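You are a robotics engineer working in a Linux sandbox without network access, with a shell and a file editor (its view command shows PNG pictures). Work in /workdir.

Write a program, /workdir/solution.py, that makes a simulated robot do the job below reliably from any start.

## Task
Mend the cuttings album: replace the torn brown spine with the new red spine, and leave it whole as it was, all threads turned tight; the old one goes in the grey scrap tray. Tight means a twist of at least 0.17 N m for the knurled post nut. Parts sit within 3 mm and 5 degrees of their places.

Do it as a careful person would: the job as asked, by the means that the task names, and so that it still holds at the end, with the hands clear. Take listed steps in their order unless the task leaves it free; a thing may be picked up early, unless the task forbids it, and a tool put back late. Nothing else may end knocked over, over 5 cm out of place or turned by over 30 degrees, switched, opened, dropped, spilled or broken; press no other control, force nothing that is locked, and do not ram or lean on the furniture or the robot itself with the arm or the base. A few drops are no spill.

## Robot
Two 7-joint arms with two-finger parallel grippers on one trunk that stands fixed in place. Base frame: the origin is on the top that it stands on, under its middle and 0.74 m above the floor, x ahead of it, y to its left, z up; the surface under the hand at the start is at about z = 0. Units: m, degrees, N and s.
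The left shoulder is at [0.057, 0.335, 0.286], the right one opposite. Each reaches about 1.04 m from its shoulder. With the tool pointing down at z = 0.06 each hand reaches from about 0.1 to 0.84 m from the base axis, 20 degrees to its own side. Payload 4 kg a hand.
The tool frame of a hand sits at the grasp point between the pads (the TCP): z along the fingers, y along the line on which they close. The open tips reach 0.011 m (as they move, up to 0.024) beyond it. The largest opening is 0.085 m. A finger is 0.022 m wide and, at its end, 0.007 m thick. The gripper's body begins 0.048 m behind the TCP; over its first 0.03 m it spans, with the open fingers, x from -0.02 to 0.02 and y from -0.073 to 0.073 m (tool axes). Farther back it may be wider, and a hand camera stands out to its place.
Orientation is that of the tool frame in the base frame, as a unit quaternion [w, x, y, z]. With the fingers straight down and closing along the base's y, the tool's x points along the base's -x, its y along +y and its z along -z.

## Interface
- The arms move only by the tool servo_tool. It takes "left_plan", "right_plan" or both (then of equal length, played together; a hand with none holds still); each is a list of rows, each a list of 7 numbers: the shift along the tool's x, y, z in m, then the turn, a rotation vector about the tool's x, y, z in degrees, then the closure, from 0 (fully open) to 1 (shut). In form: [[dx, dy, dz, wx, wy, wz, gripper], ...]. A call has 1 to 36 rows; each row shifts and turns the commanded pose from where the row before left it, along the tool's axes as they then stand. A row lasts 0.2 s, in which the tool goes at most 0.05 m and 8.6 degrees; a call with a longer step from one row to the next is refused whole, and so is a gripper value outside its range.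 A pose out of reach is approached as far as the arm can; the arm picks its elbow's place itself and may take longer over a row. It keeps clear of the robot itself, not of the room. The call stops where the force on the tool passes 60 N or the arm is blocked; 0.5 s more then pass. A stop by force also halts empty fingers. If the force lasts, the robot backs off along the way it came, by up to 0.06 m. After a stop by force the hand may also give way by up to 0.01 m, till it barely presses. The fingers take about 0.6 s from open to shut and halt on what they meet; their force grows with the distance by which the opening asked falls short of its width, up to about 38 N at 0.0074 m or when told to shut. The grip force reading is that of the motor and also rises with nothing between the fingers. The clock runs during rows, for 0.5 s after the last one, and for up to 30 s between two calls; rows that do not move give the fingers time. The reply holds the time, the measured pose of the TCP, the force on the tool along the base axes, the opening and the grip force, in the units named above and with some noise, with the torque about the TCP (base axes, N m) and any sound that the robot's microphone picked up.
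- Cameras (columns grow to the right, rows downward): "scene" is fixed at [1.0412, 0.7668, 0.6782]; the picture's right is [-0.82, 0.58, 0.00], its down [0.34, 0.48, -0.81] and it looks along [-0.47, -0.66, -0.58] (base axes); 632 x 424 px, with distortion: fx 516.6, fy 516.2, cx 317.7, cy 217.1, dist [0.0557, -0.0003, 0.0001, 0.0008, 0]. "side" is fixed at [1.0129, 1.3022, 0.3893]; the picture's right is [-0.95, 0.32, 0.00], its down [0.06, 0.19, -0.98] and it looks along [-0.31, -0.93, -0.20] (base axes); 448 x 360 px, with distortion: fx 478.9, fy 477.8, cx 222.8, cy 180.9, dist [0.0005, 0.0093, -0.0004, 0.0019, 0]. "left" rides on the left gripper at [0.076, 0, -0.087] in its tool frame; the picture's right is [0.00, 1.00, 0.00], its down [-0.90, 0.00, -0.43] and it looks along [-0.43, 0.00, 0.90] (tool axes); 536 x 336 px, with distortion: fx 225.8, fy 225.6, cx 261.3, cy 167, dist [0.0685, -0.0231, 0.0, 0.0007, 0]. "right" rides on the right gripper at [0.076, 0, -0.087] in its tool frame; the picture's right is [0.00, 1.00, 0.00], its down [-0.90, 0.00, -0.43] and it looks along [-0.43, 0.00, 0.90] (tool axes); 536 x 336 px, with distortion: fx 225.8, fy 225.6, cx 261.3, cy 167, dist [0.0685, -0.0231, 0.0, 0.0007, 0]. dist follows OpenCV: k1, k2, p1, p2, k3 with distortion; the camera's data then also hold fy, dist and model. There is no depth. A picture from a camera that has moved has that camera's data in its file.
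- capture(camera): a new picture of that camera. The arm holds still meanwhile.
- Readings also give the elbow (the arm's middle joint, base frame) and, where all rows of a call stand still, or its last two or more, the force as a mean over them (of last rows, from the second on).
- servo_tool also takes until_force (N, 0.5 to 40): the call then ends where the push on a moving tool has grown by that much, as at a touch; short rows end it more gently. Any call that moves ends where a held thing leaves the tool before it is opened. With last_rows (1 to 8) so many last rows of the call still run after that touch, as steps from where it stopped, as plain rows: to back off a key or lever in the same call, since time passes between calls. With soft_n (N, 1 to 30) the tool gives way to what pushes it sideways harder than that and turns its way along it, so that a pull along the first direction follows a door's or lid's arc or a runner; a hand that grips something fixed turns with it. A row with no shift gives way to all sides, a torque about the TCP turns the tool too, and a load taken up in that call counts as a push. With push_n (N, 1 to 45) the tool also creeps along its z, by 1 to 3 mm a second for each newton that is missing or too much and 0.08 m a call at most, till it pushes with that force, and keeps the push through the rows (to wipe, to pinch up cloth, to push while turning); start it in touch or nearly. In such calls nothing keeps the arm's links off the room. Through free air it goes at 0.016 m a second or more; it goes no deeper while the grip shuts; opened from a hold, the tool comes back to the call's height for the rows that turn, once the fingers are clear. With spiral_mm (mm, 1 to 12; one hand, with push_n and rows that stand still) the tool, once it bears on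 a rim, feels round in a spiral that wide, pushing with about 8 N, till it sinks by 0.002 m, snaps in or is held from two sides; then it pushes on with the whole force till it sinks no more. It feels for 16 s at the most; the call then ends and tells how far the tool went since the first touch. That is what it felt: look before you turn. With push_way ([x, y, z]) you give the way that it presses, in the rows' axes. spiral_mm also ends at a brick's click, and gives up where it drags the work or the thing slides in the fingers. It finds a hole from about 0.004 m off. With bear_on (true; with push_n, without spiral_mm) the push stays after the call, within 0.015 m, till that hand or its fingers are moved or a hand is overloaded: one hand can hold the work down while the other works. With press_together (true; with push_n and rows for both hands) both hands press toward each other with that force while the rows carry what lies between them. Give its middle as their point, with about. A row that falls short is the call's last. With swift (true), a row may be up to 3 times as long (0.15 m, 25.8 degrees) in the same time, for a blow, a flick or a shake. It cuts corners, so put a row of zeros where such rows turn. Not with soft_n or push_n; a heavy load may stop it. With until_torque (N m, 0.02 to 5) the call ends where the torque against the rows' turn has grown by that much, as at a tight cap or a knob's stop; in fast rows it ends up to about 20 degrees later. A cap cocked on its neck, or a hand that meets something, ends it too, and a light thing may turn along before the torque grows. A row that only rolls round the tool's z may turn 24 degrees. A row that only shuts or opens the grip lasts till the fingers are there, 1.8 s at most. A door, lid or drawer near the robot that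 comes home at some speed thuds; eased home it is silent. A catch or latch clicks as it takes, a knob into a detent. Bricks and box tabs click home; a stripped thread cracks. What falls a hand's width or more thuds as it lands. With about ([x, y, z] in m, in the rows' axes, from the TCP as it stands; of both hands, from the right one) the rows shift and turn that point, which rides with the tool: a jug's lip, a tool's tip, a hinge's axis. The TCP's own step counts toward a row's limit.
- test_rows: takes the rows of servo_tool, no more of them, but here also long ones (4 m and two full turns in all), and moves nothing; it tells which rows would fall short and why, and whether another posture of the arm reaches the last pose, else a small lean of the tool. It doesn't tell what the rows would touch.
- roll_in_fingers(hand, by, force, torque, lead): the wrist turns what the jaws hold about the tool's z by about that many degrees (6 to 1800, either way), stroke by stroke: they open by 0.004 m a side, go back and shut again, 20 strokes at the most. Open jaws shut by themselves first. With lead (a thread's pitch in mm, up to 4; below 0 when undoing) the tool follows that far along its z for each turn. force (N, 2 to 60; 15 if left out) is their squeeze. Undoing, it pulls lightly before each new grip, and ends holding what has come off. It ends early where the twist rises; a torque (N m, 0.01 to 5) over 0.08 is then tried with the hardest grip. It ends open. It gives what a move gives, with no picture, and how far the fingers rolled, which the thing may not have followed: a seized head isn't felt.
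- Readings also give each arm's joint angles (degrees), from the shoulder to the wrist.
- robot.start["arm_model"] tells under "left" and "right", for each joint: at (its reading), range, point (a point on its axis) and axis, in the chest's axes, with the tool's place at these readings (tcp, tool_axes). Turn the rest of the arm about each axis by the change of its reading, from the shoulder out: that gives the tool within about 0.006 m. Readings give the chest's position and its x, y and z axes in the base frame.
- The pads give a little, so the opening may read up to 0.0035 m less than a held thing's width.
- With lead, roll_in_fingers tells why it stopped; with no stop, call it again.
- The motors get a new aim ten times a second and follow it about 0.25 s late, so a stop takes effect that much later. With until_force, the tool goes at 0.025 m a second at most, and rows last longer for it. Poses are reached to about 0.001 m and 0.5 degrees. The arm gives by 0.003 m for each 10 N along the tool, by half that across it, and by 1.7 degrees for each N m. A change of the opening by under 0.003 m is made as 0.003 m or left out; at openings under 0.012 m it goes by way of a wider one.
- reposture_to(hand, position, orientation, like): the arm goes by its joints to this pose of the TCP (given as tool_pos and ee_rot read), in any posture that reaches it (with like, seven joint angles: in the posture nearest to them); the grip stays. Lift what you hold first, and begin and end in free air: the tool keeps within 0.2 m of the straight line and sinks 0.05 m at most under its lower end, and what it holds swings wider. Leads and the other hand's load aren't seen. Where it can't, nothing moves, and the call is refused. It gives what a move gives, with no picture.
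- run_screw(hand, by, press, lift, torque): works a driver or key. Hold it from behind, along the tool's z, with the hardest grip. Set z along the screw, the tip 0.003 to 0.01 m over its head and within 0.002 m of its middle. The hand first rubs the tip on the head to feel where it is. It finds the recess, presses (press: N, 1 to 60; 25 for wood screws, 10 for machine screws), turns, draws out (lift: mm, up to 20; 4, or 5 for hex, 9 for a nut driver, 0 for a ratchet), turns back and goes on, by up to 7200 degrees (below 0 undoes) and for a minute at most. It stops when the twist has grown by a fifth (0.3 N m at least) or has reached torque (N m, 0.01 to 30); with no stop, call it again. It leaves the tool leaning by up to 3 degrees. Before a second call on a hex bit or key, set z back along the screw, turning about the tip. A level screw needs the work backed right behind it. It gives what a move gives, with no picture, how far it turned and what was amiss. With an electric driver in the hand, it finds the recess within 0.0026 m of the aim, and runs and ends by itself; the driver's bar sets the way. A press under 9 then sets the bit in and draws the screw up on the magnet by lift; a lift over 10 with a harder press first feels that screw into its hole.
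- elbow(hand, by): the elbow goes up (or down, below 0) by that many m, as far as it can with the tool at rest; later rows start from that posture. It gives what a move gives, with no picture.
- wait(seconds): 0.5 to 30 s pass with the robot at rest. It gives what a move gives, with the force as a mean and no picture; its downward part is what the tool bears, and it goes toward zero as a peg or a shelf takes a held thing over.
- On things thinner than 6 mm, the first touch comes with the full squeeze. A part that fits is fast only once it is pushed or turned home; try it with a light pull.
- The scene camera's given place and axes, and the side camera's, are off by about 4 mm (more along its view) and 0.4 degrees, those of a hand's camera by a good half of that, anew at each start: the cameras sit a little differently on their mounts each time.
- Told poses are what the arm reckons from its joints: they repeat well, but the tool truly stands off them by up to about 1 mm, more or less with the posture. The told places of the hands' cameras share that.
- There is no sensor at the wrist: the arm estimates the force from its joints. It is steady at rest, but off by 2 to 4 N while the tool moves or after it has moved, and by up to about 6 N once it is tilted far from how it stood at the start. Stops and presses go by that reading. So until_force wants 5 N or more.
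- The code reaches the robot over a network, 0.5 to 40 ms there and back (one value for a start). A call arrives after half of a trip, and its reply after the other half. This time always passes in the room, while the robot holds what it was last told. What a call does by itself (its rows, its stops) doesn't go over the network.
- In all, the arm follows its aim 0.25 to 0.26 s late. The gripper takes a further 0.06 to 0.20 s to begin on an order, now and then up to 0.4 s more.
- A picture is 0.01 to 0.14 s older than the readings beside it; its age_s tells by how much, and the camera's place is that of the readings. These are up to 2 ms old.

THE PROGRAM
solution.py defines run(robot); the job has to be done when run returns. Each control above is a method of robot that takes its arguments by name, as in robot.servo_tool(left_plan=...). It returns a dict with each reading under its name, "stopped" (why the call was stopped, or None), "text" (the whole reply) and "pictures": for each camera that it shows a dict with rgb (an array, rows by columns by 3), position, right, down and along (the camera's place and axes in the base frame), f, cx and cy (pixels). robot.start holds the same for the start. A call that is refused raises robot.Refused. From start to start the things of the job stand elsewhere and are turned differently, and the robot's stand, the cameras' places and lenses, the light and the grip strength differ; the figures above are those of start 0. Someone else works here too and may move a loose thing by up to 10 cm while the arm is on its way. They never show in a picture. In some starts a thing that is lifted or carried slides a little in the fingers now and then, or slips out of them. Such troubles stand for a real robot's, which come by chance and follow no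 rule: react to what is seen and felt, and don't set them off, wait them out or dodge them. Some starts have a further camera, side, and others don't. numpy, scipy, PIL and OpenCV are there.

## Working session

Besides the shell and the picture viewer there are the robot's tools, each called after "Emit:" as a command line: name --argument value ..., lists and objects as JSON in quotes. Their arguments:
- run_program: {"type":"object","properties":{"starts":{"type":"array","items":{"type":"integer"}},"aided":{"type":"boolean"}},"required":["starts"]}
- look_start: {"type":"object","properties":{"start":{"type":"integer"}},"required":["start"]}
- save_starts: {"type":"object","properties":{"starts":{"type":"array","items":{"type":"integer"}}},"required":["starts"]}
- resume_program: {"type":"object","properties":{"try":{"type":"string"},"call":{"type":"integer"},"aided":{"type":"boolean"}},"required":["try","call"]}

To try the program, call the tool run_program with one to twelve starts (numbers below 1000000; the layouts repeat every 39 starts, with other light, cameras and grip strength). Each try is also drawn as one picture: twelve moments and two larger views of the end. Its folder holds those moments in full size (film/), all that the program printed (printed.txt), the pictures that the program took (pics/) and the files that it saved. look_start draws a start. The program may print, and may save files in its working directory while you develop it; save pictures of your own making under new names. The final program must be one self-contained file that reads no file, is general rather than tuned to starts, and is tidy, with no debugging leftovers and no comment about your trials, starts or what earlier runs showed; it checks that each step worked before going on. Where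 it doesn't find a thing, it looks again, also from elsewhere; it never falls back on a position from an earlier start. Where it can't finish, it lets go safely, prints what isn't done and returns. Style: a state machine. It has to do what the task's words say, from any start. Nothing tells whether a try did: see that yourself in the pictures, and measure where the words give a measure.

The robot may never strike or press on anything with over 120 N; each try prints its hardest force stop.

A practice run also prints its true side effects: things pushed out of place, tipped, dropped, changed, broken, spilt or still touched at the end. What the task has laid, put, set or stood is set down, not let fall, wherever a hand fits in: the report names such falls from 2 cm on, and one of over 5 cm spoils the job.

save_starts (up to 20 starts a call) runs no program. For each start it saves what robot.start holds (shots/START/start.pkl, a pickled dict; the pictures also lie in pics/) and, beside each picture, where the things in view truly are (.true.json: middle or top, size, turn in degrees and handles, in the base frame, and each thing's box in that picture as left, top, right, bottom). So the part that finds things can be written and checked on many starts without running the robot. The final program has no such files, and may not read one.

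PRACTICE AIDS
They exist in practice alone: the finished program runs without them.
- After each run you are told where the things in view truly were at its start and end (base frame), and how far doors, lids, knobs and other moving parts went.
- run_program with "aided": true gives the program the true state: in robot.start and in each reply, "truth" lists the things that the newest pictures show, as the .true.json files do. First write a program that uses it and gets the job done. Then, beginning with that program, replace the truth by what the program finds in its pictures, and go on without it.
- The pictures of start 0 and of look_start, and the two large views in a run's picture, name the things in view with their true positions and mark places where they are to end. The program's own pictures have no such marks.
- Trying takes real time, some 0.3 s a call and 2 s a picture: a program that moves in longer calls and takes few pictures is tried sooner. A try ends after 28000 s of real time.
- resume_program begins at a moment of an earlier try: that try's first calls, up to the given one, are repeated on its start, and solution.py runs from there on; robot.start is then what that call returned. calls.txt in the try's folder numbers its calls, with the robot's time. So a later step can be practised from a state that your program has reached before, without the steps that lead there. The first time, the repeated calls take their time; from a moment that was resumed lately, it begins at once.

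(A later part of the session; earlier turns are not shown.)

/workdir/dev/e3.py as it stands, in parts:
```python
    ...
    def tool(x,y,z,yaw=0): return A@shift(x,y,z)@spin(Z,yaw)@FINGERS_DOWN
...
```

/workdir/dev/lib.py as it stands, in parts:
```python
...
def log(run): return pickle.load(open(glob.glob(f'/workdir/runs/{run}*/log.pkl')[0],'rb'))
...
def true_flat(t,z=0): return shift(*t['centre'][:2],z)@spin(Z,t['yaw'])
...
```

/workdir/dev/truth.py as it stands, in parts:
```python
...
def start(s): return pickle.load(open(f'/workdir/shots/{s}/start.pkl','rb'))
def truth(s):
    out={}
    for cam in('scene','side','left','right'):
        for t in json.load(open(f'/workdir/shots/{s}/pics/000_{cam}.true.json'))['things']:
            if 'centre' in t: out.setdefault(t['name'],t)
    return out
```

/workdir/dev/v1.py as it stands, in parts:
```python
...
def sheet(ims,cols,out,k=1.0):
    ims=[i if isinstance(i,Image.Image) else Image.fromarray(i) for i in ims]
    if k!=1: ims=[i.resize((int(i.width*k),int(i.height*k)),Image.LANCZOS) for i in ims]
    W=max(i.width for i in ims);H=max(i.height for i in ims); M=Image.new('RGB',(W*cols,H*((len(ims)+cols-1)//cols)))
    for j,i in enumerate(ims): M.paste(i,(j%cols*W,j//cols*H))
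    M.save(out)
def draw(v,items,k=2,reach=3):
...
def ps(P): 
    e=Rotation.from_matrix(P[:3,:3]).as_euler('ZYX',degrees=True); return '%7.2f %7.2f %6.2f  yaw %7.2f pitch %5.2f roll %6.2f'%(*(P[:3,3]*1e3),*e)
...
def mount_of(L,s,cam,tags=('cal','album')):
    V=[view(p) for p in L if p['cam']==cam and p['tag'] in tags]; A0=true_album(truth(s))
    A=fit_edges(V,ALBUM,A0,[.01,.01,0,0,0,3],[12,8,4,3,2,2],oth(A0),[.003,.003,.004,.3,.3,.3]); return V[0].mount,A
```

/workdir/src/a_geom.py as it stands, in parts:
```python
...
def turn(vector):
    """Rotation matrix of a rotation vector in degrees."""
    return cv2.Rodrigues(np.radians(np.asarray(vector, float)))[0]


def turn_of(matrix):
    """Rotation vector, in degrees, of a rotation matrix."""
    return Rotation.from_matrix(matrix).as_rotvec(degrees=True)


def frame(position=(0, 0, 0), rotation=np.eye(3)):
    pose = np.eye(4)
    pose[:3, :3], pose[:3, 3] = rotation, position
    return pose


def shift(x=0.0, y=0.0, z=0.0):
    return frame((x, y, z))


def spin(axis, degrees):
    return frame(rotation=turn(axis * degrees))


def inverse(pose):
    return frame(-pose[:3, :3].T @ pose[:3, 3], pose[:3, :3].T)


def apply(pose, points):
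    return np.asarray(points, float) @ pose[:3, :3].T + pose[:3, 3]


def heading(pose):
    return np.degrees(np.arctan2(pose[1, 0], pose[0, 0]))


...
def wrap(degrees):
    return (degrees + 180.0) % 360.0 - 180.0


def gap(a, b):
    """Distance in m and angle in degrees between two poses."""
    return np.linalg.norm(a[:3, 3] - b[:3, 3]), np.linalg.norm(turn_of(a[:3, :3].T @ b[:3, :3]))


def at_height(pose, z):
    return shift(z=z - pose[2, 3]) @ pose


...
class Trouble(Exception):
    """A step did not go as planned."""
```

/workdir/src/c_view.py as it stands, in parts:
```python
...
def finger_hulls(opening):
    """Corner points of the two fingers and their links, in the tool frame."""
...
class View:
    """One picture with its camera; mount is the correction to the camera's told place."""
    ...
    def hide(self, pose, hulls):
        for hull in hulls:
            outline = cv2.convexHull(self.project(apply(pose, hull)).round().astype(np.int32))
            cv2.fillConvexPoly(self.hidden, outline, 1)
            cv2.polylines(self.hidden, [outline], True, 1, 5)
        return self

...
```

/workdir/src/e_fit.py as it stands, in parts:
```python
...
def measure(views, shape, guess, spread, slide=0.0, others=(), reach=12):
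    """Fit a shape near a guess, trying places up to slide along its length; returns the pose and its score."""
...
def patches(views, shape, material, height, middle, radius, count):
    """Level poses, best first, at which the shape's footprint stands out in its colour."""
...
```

View /workdir/tmp/a.png

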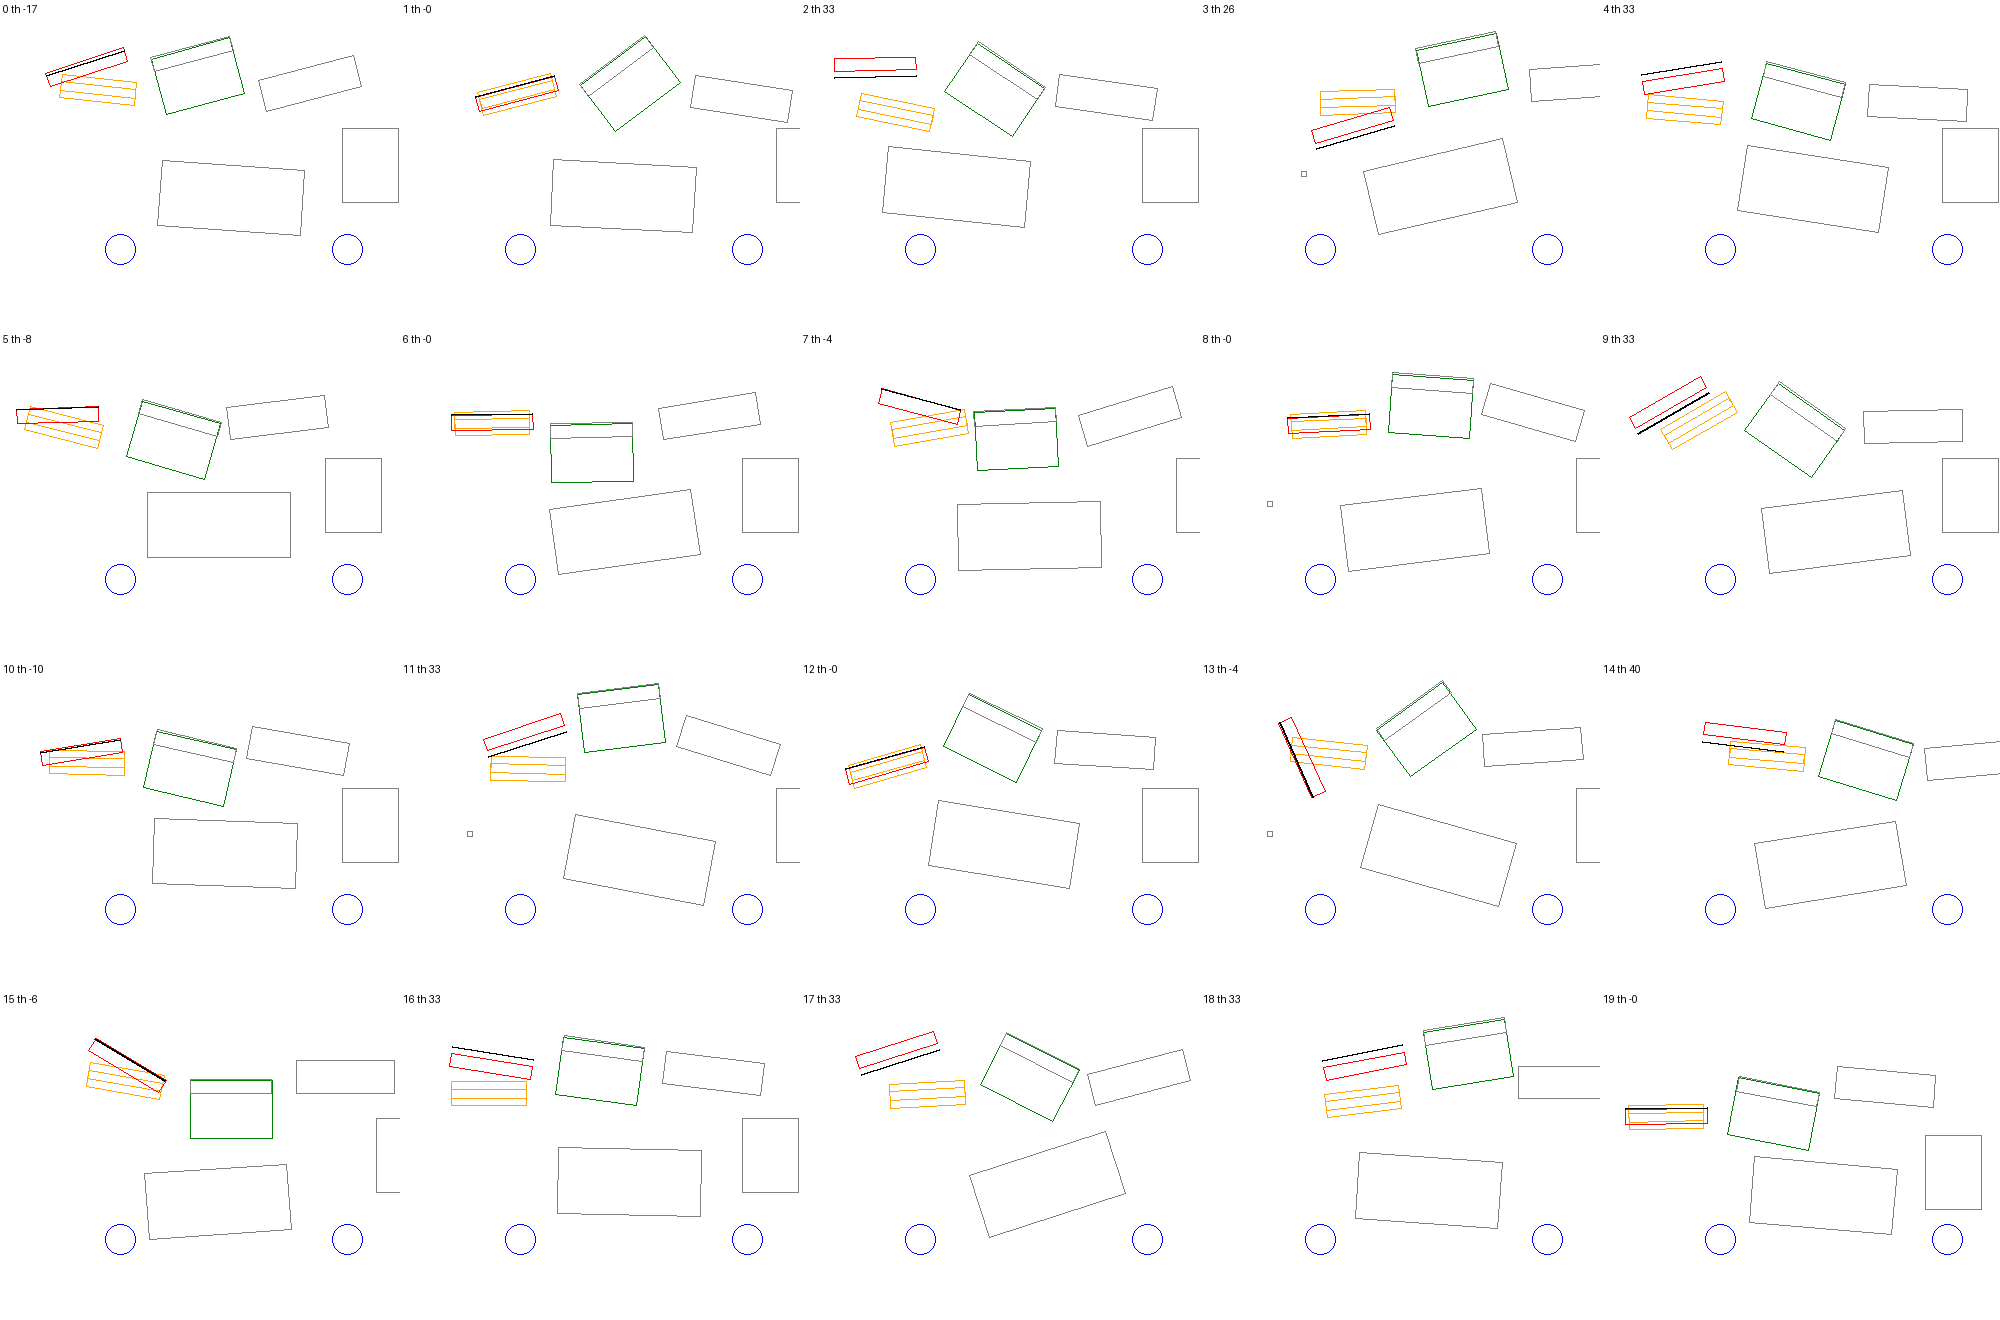

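View /workdir/tmp/b.png

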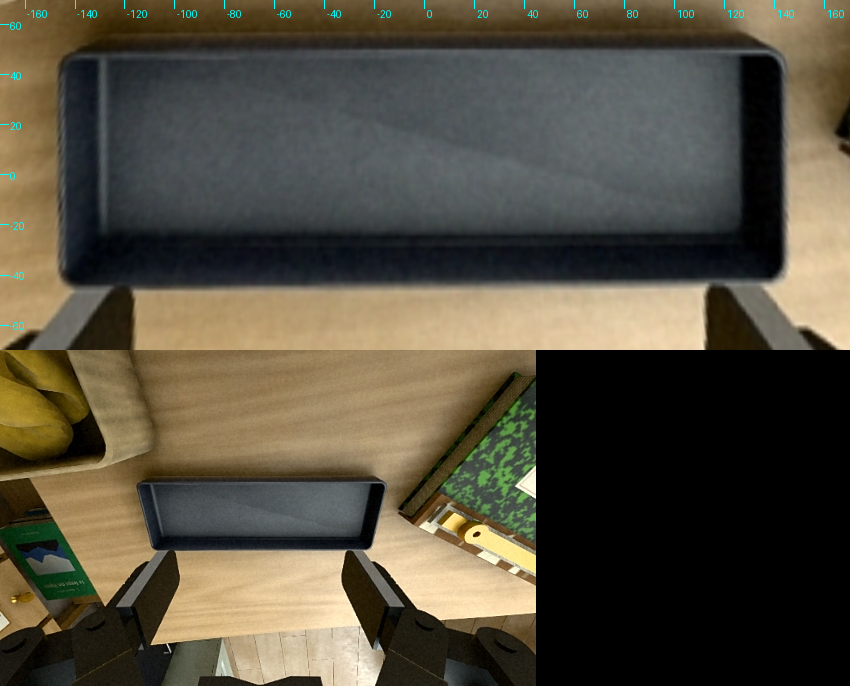

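```bash
cd /workdir; python3 - <<'E'
exec(open('/workdir/dev/v1.py').read())
ims=[Image.open(p).convert('RGB') for p in ['runs/011_start22/pics/017_scene.png','runs/011_start22/pics/016_right.png','runs/011_start22/film/11_15s.png',sorted(glob.glob('runs/011_start25/pics/*scene.png'))[-1],sorted(glob.glob('runs/011_start25/pics/*right.png'))[-1],sorted(glob.glob('runs/011_start25/film/*'))[-1]]]
sheet(ims,3,'tmp/a.png',0.9)
for s in (22,25):
    for k,v in truth(s).items(): print(s,k,v['centre'],v.get('size'),v.get('yaw'))
print(start(0)['arm_model']['left']['range'])
E
cat runs/011_start22/printed.txt | cut -c1-420
```

```text
22 green album block [0.316, 0.125, 0.03] [0.24, 0.17, 0.06] -166.0
22 new red spine [-0.046, 0.223, 0.023] [0.24, 0.044, 0.034] -172.0
22 packing strip [0.3, 0.189, 0.043] [0.22, 0.026, 0.006] -166.0
22 brass clamp bar [0.3, 0.189, 0.05] [0.21, 0.018, 0.008] -166.0
22 knurled post nut [0.372, 0.208, 0.059] [0.025, 0.025, 0.01] -166.0
22 torn brown spine [0.299, 0.191, 0.023] [0.24, 0.044, 0.034] -166.0
22 album leaflet [0.406, -0.171, 0.133] [0.42, 0.193, 0.265] -165.0
22 grey scrap tray [0.676, 0.177, 0.015] [0.29, 0.095, 0.03] -179.0
22 spine rest [0.034, 0.174, 0.018] [0.22, 0.07, 0.035] 168.0
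25 green album block [0.317, 0.139, 0.03] [0.24, 0.17, 0.06] 164.0
25 new red spine [0.009, 0.143, 0.026] [0.24, 0.044, 0.034] 160.0
25 packing strip [0.335, 0.203, 0.043] [0.22, 0.026, 0.006] 164.0
25 brass clamp bar [0.335, 0.203, 0.05] [0.21, 0.018, 0.008] 164.0
25 knurled post nut [0.407, 0.182, 0.059] [0.025, 0.025, 0.01] 164.0
25 torn brown spine [0.336, 0.204, 0.023] [0.24, 0.044, 0.034] 164.0
25 album leaflet [0.427, -0.173, 0.133] [0.42, 0.193, 0.265] 168.0
25 grey scrap tray [0.69, 0.194, 0.015] [0.29, 0.095, 0.03] 165.0
25 spine rest [0.009, 0.142, 0.018] [0.22, 0.07, 0.035] 160.0
[[-175.0, 175.0], [-126.0, 126.0], [-175.0, 175.0], [2.0, 145.0], [-175.0, 175.0], [-117.0, 117.0], [-175.0, 175.0]]
None
  test: every row is in reach
  -> None
album         r t=6.8 p=[0.3003 0.1502 0.1696] e=[ 0.3  0.2 -0.4] F=[ 1.5 -1.  -1.3] T=[0.4, 0.17, -0.08] w=0.0852 g=0.0 J=[ 83  40  35  80 -24  67 -37] sw=-22
  elbow [0.101, -0.057, 0.6041]
elbow         r t=8.4 p=[0.3005 0.1501 0.1693] e=[0. 0. 0.] F=[ 1.8 -1.1  0.1] T=[0.27, 0.24, -0.04] w=0.0852 g=0.1 J=[ 70  38  11  79  -8  64 -49] sw=-6
  test: right hand would fall short: row 5 (row 5: the arm would meet the other arm; short by 0.019 m and 0.0 degrees; no clear posture reaches the last pose from here; it does with the tool turned by [15.0, 2.0, 0.0] degrees about the base axes)
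  -> the pose was not reached
half          r t=13.1 p=[0.1435 0.2245 0.1697] e=[0. 0. 0.] F=[ 2.5  0.2 -0.5] T=[0.08, 0.45, 0.02] w=0.0544 g=0.0 J=[ 69  43 -24  73  17  68 -85] sw=18
  elbow [0.168, -0.0671, 0.5961]
  test: right hand would fall short: row 1, 2, 3, 4, 5 (row 1: the arm would meet the other arm; short by 0.022 m and 0.0 degrees; no clear posture reaches the last pose from here; it does with the tool turned by [15.0, 2.0, 0.0] degrees about the base axes)
  -> the pose was not reached
above         r t=13.8 p=[0.1265 0.225  0.1702] e=[0. 0. 0.] F=[ 2.7  0.7 -1. ] T=[0.01, 0.51, -0.13] w=0.0544 g=0.1 J=[ 71  43 -24  73  17  68 -87] sw=18
  elbow [0.1591, -0.0652, 0.5971]
  test: right hand would fall short: row 1, 2, 3, 4, 5 (row 1: the arm would meet the other arm; short by 0.039 m and 4.0 degrees; no clear posture reaches the last pose from here; it does with the tool turned by [12.0, -9.0, 3.0] degrees about the base axes)
  -> the pose was not reached
hover         r t=15.3 p=[0.1264 0.2253 0.1693] e=[0. 0. 0.] F=[ 2.4  0.4 -0.7] T=[0.06, 0.46, -0.11] w=0.0544 g=0.0 J=[ 71  43 -24  73  17  68 -87] sw=18
  elbow [0.1591, -0.0652, 0.5971]
```

View /workdir/tmp/a.png

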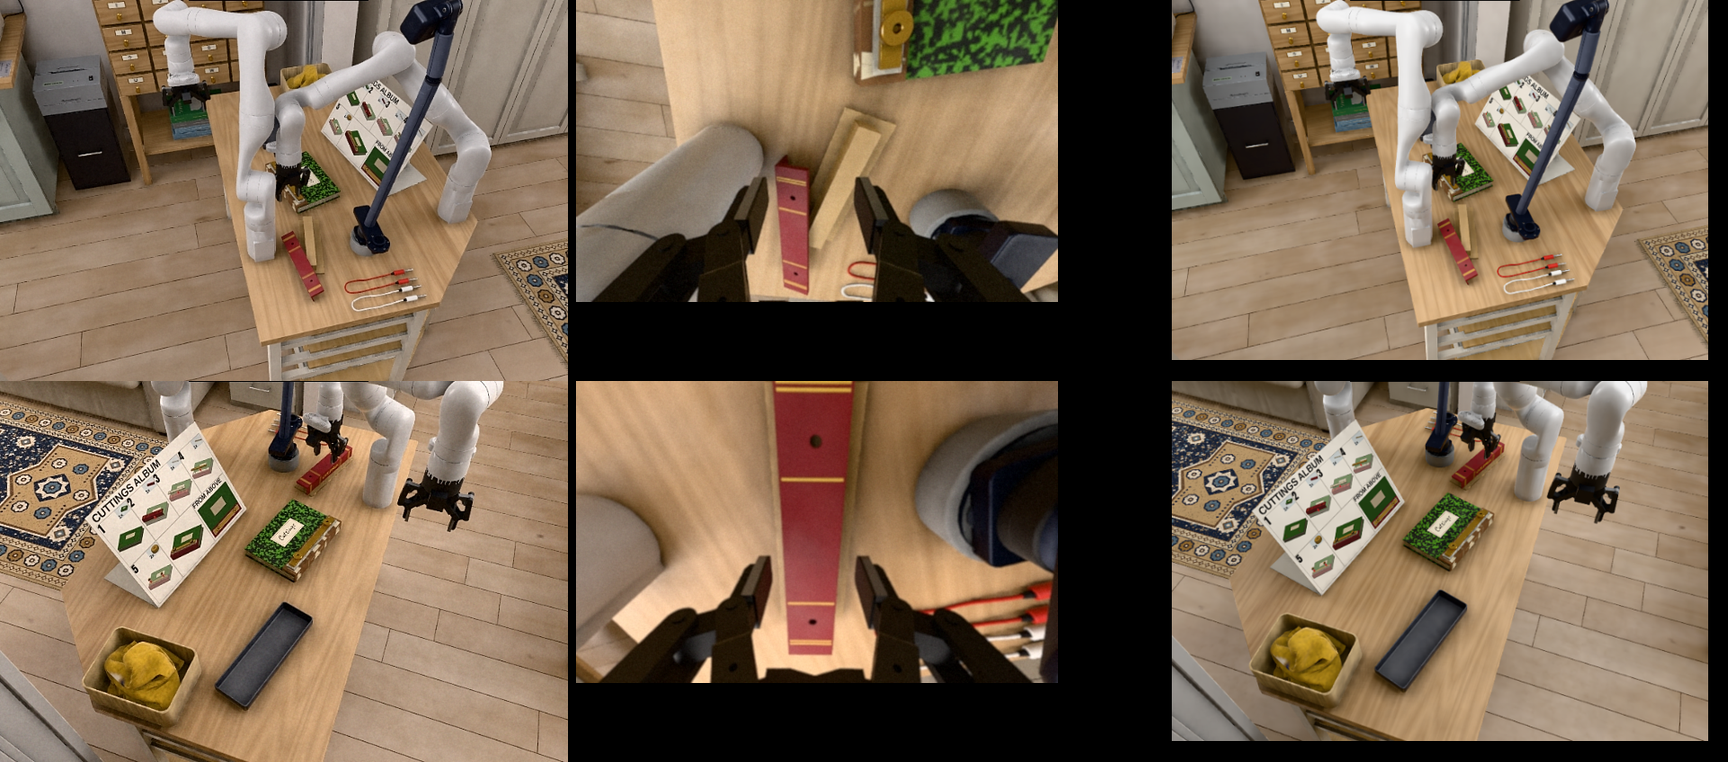

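```bash
cd /workdir; cp src/b_arm.py dev/old_arm.py; git init -q 2>/dev/null; cat > src/b_arm.py <<'E'
# ---------------------------------------------------------------- arms

FULL_OPENING = 0.085
FINGERS_DOWN = frame(rotation=np.diag([-1.0, 1.0, -1.0]))
WRIST, CAMERA = np.array([0, 0, -0.3095]), np.array([0.076, 0, -0.087])
LONGEST, SHORTEST = 0.724, 0.27  # workable distances from shoulder to wrist
HIGH = 0.31  # tool height that clears everything on the table


def tip_reach(opening):
    """How far the finger tips stand beyond the TCP at this opening."""
    return float(np.interp(opening, [0, .015, .025, .033, .044, .055, .07, .085],
                           [.0243, .0245, .0241, .0234, .0222, .0203, .0165, .0111]))


def path_between(a, b, yaw, step):
    """Poses on the straight way from a to b, turning by yaw about the vertical."""
    bend = turn_of(a[:3, :3].T @ turn(-yaw * Z) @ b[:3, :3])
    way = b[:3, 3] - a[:3, 3]
    count = int(max(np.linalg.norm(way) / step, (abs(yaw) + np.linalg.norm(bend)) / 7.5)) + 1
    return [frame(a[:3, 3] + way * t, turn(yaw * t * Z) @ a[:3, :3] @ turn(bend * t))
            for t in np.arange(1, count + 1) / count]


class Arm:
    """One arm with its camera, moved by absolute poses of its tool."""

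    def __init__(self, cell, side):
        self.cell, self.side = cell, side
        start = cell.readings
        chest = frame(start["chest position"], np.array(start["chest axes"]).T)
        joints = apply(chest, start["arm_model"][side]["point"])
        self.shoulder = np.r_[joints[0, :2], joints[1, 2]]
        self.other_base = self.shoulder[:2] * [1, -1]
        camera = View(start["pictures"][side]).told
        self.lever = (camera[:3, 3] - self.pose[:3, 3]) @ camera[:3, :3]
        self.mount, self.asked, self.load = np.eye(4), FULL_OPENING, None

    def reading(self, name):
        return self.cell.readings[f"{self.side}_{name}"]

    @property
    def pose(self):
        w, x, y, z = self.reading("ee_rot")
        return frame(self.reading("tool_pos"), Rotation.from_quat([x, y, z, w]).as_matrix())

    @property
    def opening(self):
        return self.reading("grip_width")

    @property
    def holding(self):
        return self.load is not None and self.opening > self.load.shape.width - 0.006

    def look(self):
        view = View(self.cell.picture(self.side), self.mount)
        view.told[:3, 3] = self.pose[:3, 3] + view.told[:3, :3] @ self.lever
        return view.hide(self.pose, finger_hulls(self.opening))

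    def azimuth(self, pose):
        x, y, _ = apply(pose, WRIST) - self.shoulder
        return np.degrees(np.arctan2(y, x))

    def twist(self, pose):
        """The angle of the last joint with the tool at this pose and the elbow up."""
        return wrap(self.azimuth(pose) - heading(pose))

    def upright(self, position, twist):
        pose = shift(*position) @ FINGERS_DOWN
        return pose @ spin(Z, twist - self.twist(pose))

    def nearer(self, pose):
        """The pose, drawn in towards the shoulder as far as is needed to reach it."""
        way = apply(pose, WRIST) - self.shoulder
        return shift(*way[:2] * min(0.0, np.sqrt(LONGEST ** 2 - way[2] ** 2) / np.hypot(*way[:2]) - 1)) @ pose

    def strain(self, pose):
        """How awkward a pose is: nothing where it is easy, tens where it is out of reach."""
        stretch, twist = np.linalg.norm(apply(pose, WRIST) - self.shoulder), abs(self.twist(pose))
        hand = apply(pose, [0 * Z, CAMERA, WRIST])[:, :2]
        excess = [40 * (stretch - 0.70), 2000 * (stretch - LONGEST), 40 * (0.32 - stretch), 2000 * (SHORTEST - stretch),
                  (twist - 120) / 20, twist - 155, *60 * (0.17 - np.linalg.norm(hand - self.other_base, axis=1)),
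                  *60 * (0.12 - np.linalg.norm(hand, axis=1))]
        return np.maximum(excess, 0).sum()

    def play(self, poses, **options):
        """Run through poses. Only a guarded move may end early; returns whether it did."""
        for first in range(0, len(poses), 36):
            leg, rows = [self.pose, *poses[first:first + 36]], []
            for a, b in zip(leg, leg[1:]):
                change = inverse(a) @ b
                rows.append([*change[:3, 3], *turn_of(change[:3, :3]), 1 - self.asked / FULL_OPENING])
            stopped = self.cell.call("servo_tool", **{f"{self.side}_plan": np.round(rows, 6).tolist()}, **options)["stopped"]
            if self.load and not self.holding:
                raise Trouble(f"the {self.load.name} slipped out of the fingers")
            if stopped and options:
                return True
            if stopped or gap(self.pose, leg[-1])[0] > 0.006:
                raise Trouble(f"the {self.side} arm did not get through: {stopped or 'it fell short'}")
        return False

    def move(self, goal, step=0.04, **options):
        return self.play(path_between(self.pose, goal, wrap(heading(goal) - heading(self.pose)), step), **options)

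    def settle(self, goal):
        """Move to a pose and correct until the readings agree with it."""
        for _ in range(4):
            distance, angle = gap(self.pose, goal)
            if distance < 0.0003 and angle < 0.12:
                return
            self.move(goal, 0.02)

    def feel(self, goal, force=6.0):
        """Move gently until something resists; returns how far above the goal the tool stands."""
        self.move(goal, 0.002, until_force=force)
        return self.pose[2, 3] - goal[2, 3]

    def raise_elbow(self):
        if abs(self.reading("joint angles")[2]) > 25:
            self.cell.call("elbow", hand=self.side, by=0.3)

    def swing(self, goal):
        """Move through free air, turning the way round that the wrist allows."""
        distance, angle = gap(self.pose, goal)
        if distance > 0.001 or angle > 0.5:
            joint = self.reading("joint angles")[6]
            twist = joint + wrap(self.twist(self.pose) - joint)
            yaw = wrap(self.azimuth(goal) - self.azimuth(self.pose)) + twist - self.twist(goal)
            for leg in np.array_split(path_between(self.pose, goal, yaw, 0.04), int(abs(yaw) / 70) + 1):
                self.play(leg)
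                self.raise_elbow()

    def travel(self, goal):
        """Up, across and down, round the other arm's base and with most of the turn left to the end."""
        level = max(self.pose[2, 3], goal[2, 3])
        first, last = (self.nearer(at_height(pose, level)) for pose in (self.pose, goal))
        self.swing(first)
        start, way = first[:2, 3], last[:2, 3] - first[:2, 3]
        if np.linalg.norm(way) > 0.15:
            via = start + np.clip((self.other_base - start) @ way / (way @ way), 0.3, 0.7) * way - self.other_base
            via = self.other_base + via * max(1.0, 0.19 / np.linalg.norm(via))
            if abs(wrap(heading(last) - heading(first))) > 30 or self.strain(last) > 1 or self.strain(first) > 1:
                via = shift(*via - start) @ first
                self.swing(self.nearer(via @ frame(rotation=turn(via[2, :3] * (self.azimuth(via) - self.azimuth(first))))))
        self.swing(last)
        self.swing(goal)

    def grip(self, opening):
        if abs(opening - self.asked) > 0.001:
            self.asked = min(opening, FULL_OPENING)
            self.play([self.pose])

    def roll(self, degrees, **options):
        """Turn what is between the fingers; returns how far they rolled and why they stopped."""
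        reply = self.cell.call("roll_in_fingers", hand=self.side, by=degrees, **options)
        self.asked = self.opening
        return reply["fingers rolled"], reply["stopped"] or ""

    def park(self):
        self.travel(self.upright((0.42, 0.46 * np.sign(self.shoulder[1]), HIGH), np.clip(self.twist(self.pose), -120, 120)))


class Cell:
    """The robot with its latest readings."""

    def __init__(self, robot):
        self.robot, self.readings = robot, dict(robot.start)
        self.arms = [Arm(self, side) for side in ("left", "right")]

    def call(self, name, **arguments):
        try:
            reply = getattr(self.robot, name)(**arguments)
        except self.robot.Refused as refusal:
            raise Trouble(f"{name} was refused: {refusal}") from refusal
        self.readings.update({key: value for key, value in reply.items() if key.startswith(("left_", "right_", "clock"))})
        return reply

    def picture(self, camera):
        return self.call("capture", camera=camera)["pictures"][camera]


E
grep -n "fingers rolled" -r runs/*/printed.txt | head -8 | cut -c1-400; grep -n "rolled\|touch" runs/009_start6/printed.txt | head | cut -c1-260
```

```text
runs/004_start6/printed.txt:33:['fingers rolled: -821.0', 'strokes: 6']
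runs/004_start6/printed.txt:35:['fingers rolled: -720.0', 'strokes: 5']
runs/004_start6/printed.txt:37:['fingers rolled: -540.0', 'strokes: 4', 'stopped: it has come off its thread and is still held']
runs/004_start6/printed.txt:39:['stopped', 'text', 'clock', 'chest position', 'chest axes', 'fingers rolled', 'strokes', 'truth', 'pictures']
runs/004_start6/printed.txt:54:['fingers rolled: 0.0', 'strokes: 0', 'stopped: the jaws are shut, and hold nothing']
runs/004_start6/printed.txt:56:['stopped', 'text', 'clock', 'chest position', 'chest axes', 'fingers rolled', 'strokes', 'truth', 'pictures']
runs/005_start6/printed.txt:24:['fingers rolled: -310.0', 'strokes: 2', 'stopped: it has come off its thread and is still held']
runs/005_start6/printed.txt:47:['fingers rolled: -310.0', 'strokes: 2', 'stopped: it has come off its thread and is still held']
15:touch         l t=150.1 p=[0.4955 0.1995 0.0882] e=[0. 0. 0.] F=[-0.8  0.2 -0.6] T=[-0.03, -0.07, 0.15] w=0.0242 g=20.0 J=[  26   35   15  103  -12   43 -142] sw=-7
16:['fingers rolled: 1030.0', 'strokes: 6']
17:rolled        l t=215.1 p=[0.4942 0.2003 0.0867] e=[0. 0. 0.] F=[-0.7 -1.   1.4] T=[0.24, -0.37, 0.08] w=0.0371 g=0.0 J=[-14  46 -49 101  42  53 120] sw=35
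19:['fingers rolled: 780.0', 'strokes: 5']
20:rolled        l t=274.1 p=[0.494  0.1998 0.0843] e=[0. 0. 0.] F=[-0.2 -0.5  0. ] T=[0.12, -0.22, 0.14] w=0.0371 g=0.1 J=[-18  51 -59 101  52  59 172] sw=44
22:['fingers rolled: 143.0', 'strokes: 3', 'stopped: the twist at the wrist rose to the torque asked for']
23:rolled        l t=299.3 p=[0.494  0.2001 0.0833] e=[0. 0. 0.] F=[-2.7 -0.5  0.5] T=[0.08, -0.55, 0.06] w=0.0363 g=0.0 J=[ -7  42 -37 102  33  47  96] sw=25
25:['fingers rolled: -850.0', 'strokes: 7']
26:rolled        l t=364.7 p=[0.4931 0.1996 0.0856] e=[0. 0. 0.] F=[-1.3  0.4  0.7] T=[-0.03, -0.16, 0.3] w=0.0371 g=0.1 J=[  48   43   48  104  -39   52 -151] sw=-30
```

```bash
cd /workdir; cat > tmp/tray.py <<'E'
exec(open('/workdir/dev/v1.py').read())
ims=[]
for s in (5,9,16,19,29,35,36,33):
    L=pickle.load(open(f'/workdir/runs/010_start{s}/log.pkl','rb')); M,A=mount_of(L,s,'right'); T=true_flat(truth(s)['grey scrap tray'])
    VV=[view(p,M) for p in L if p['tag']=='tray']
    for V in (VV,VV[:1],VV[1:]):
        if not V: continue
        c=patches(V,TRAY,'grey',.02,T[:2,3]+0.03,0.16,1)[0]
        P,sc=measure(V,TRAY,at_height(c,0),[.01,.01,0,0,0,4],0.0)
        print(s,len(V),ps(inverse(T)@P),'%.2f'%sc)
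        if len(V)==2: ims.append(draw(V[1],[(TRAY,P,[])],1))
sheet(ims,4,'tmp/a.png',0.93)
E
python3 tmp/tray.py
```

```text
5 2    2.98    0.61   0.00  yaw   -0.08 pitch  0.00 roll   0.00 0.95
5 1   -9.67    0.63   0.00  yaw   -0.16 pitch  0.00 roll   0.00 0.68
5 1    2.90   -0.95   0.00  yaw   -0.45 pitch  0.00 roll   0.00 0.92
9 2    1.92    1.12   0.00  yaw    0.92 pitch  0.00 roll   0.00 0.86
9 1    2.12    1.00   0.00  yaw    0.99 pitch  0.00 roll   0.00 0.90
9 1    1.74    1.13   0.00  yaw    0.89 pitch  0.00 roll   0.00 0.83
16 2  -10.70    0.38   0.00  yaw    0.03 pitch  0.00 roll   0.00 0.63
16 1  -10.70    0.17   0.00  yaw    0.06 pitch  0.00 roll   0.00 0.69
16 1    0.80    0.49   0.00  yaw   -0.02 pitch  0.00 roll   0.00 0.90
19 2    2.57    0.59   0.00  yaw   -0.56 pitch  0.00 roll   0.00 0.91
19 1    2.56    0.63   0.00  yaw   -0.70 pitch  0.00 roll   0.00 0.86
19 1    2.63    1.32   0.00  yaw   -0.10 pitch  0.00 roll   0.00 0.91
29 2    1.68    1.47   0.00  yaw   -0.37 pitch  0.00 roll   0.00 0.81
29 1    1.97    1.91   0.00  yaw   -0.16 pitch  0.00 roll   0.00 0.75
29 1    1.31    1.20   0.00  yaw   -0.33 pitch  0.00 roll   0.00 0.90
35 2   23.37   -1.03   0.00  yaw   -0.78 pitch  0.00 roll   0.00 0.73
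35 1   23.36   -0.72   0.00  yaw   -0.86 pitch  0.00 roll   0.00 0.87
35 1   30.53   -1.21   0.00  yaw   -0.69 pitch  0.00 roll   0.00 0.86
36 2    1.39   -0.43   0.00  yaw   -0.57 pitch  0.00 roll   0.00 0.94
36 1    1.48    0.13   0.00  yaw    0.03 pitch  0.00 roll   0.00 0.87
36 1    0.84   -0.47   0.00  yaw   -0.61 pitch  0.00 roll   0.00 0.95
33 2    0.63    0.72   0.00  yaw   -0.23 pitch  0.00 roll   0.00 0.91
33 1    0.52    1.19   0.00  yaw   -0.00 pitch  0.00 roll   0.00 0.87
33 1    0.69    0.52   0.00  yaw   -0.30 pitch  0.00 roll   0.00 0.94
```

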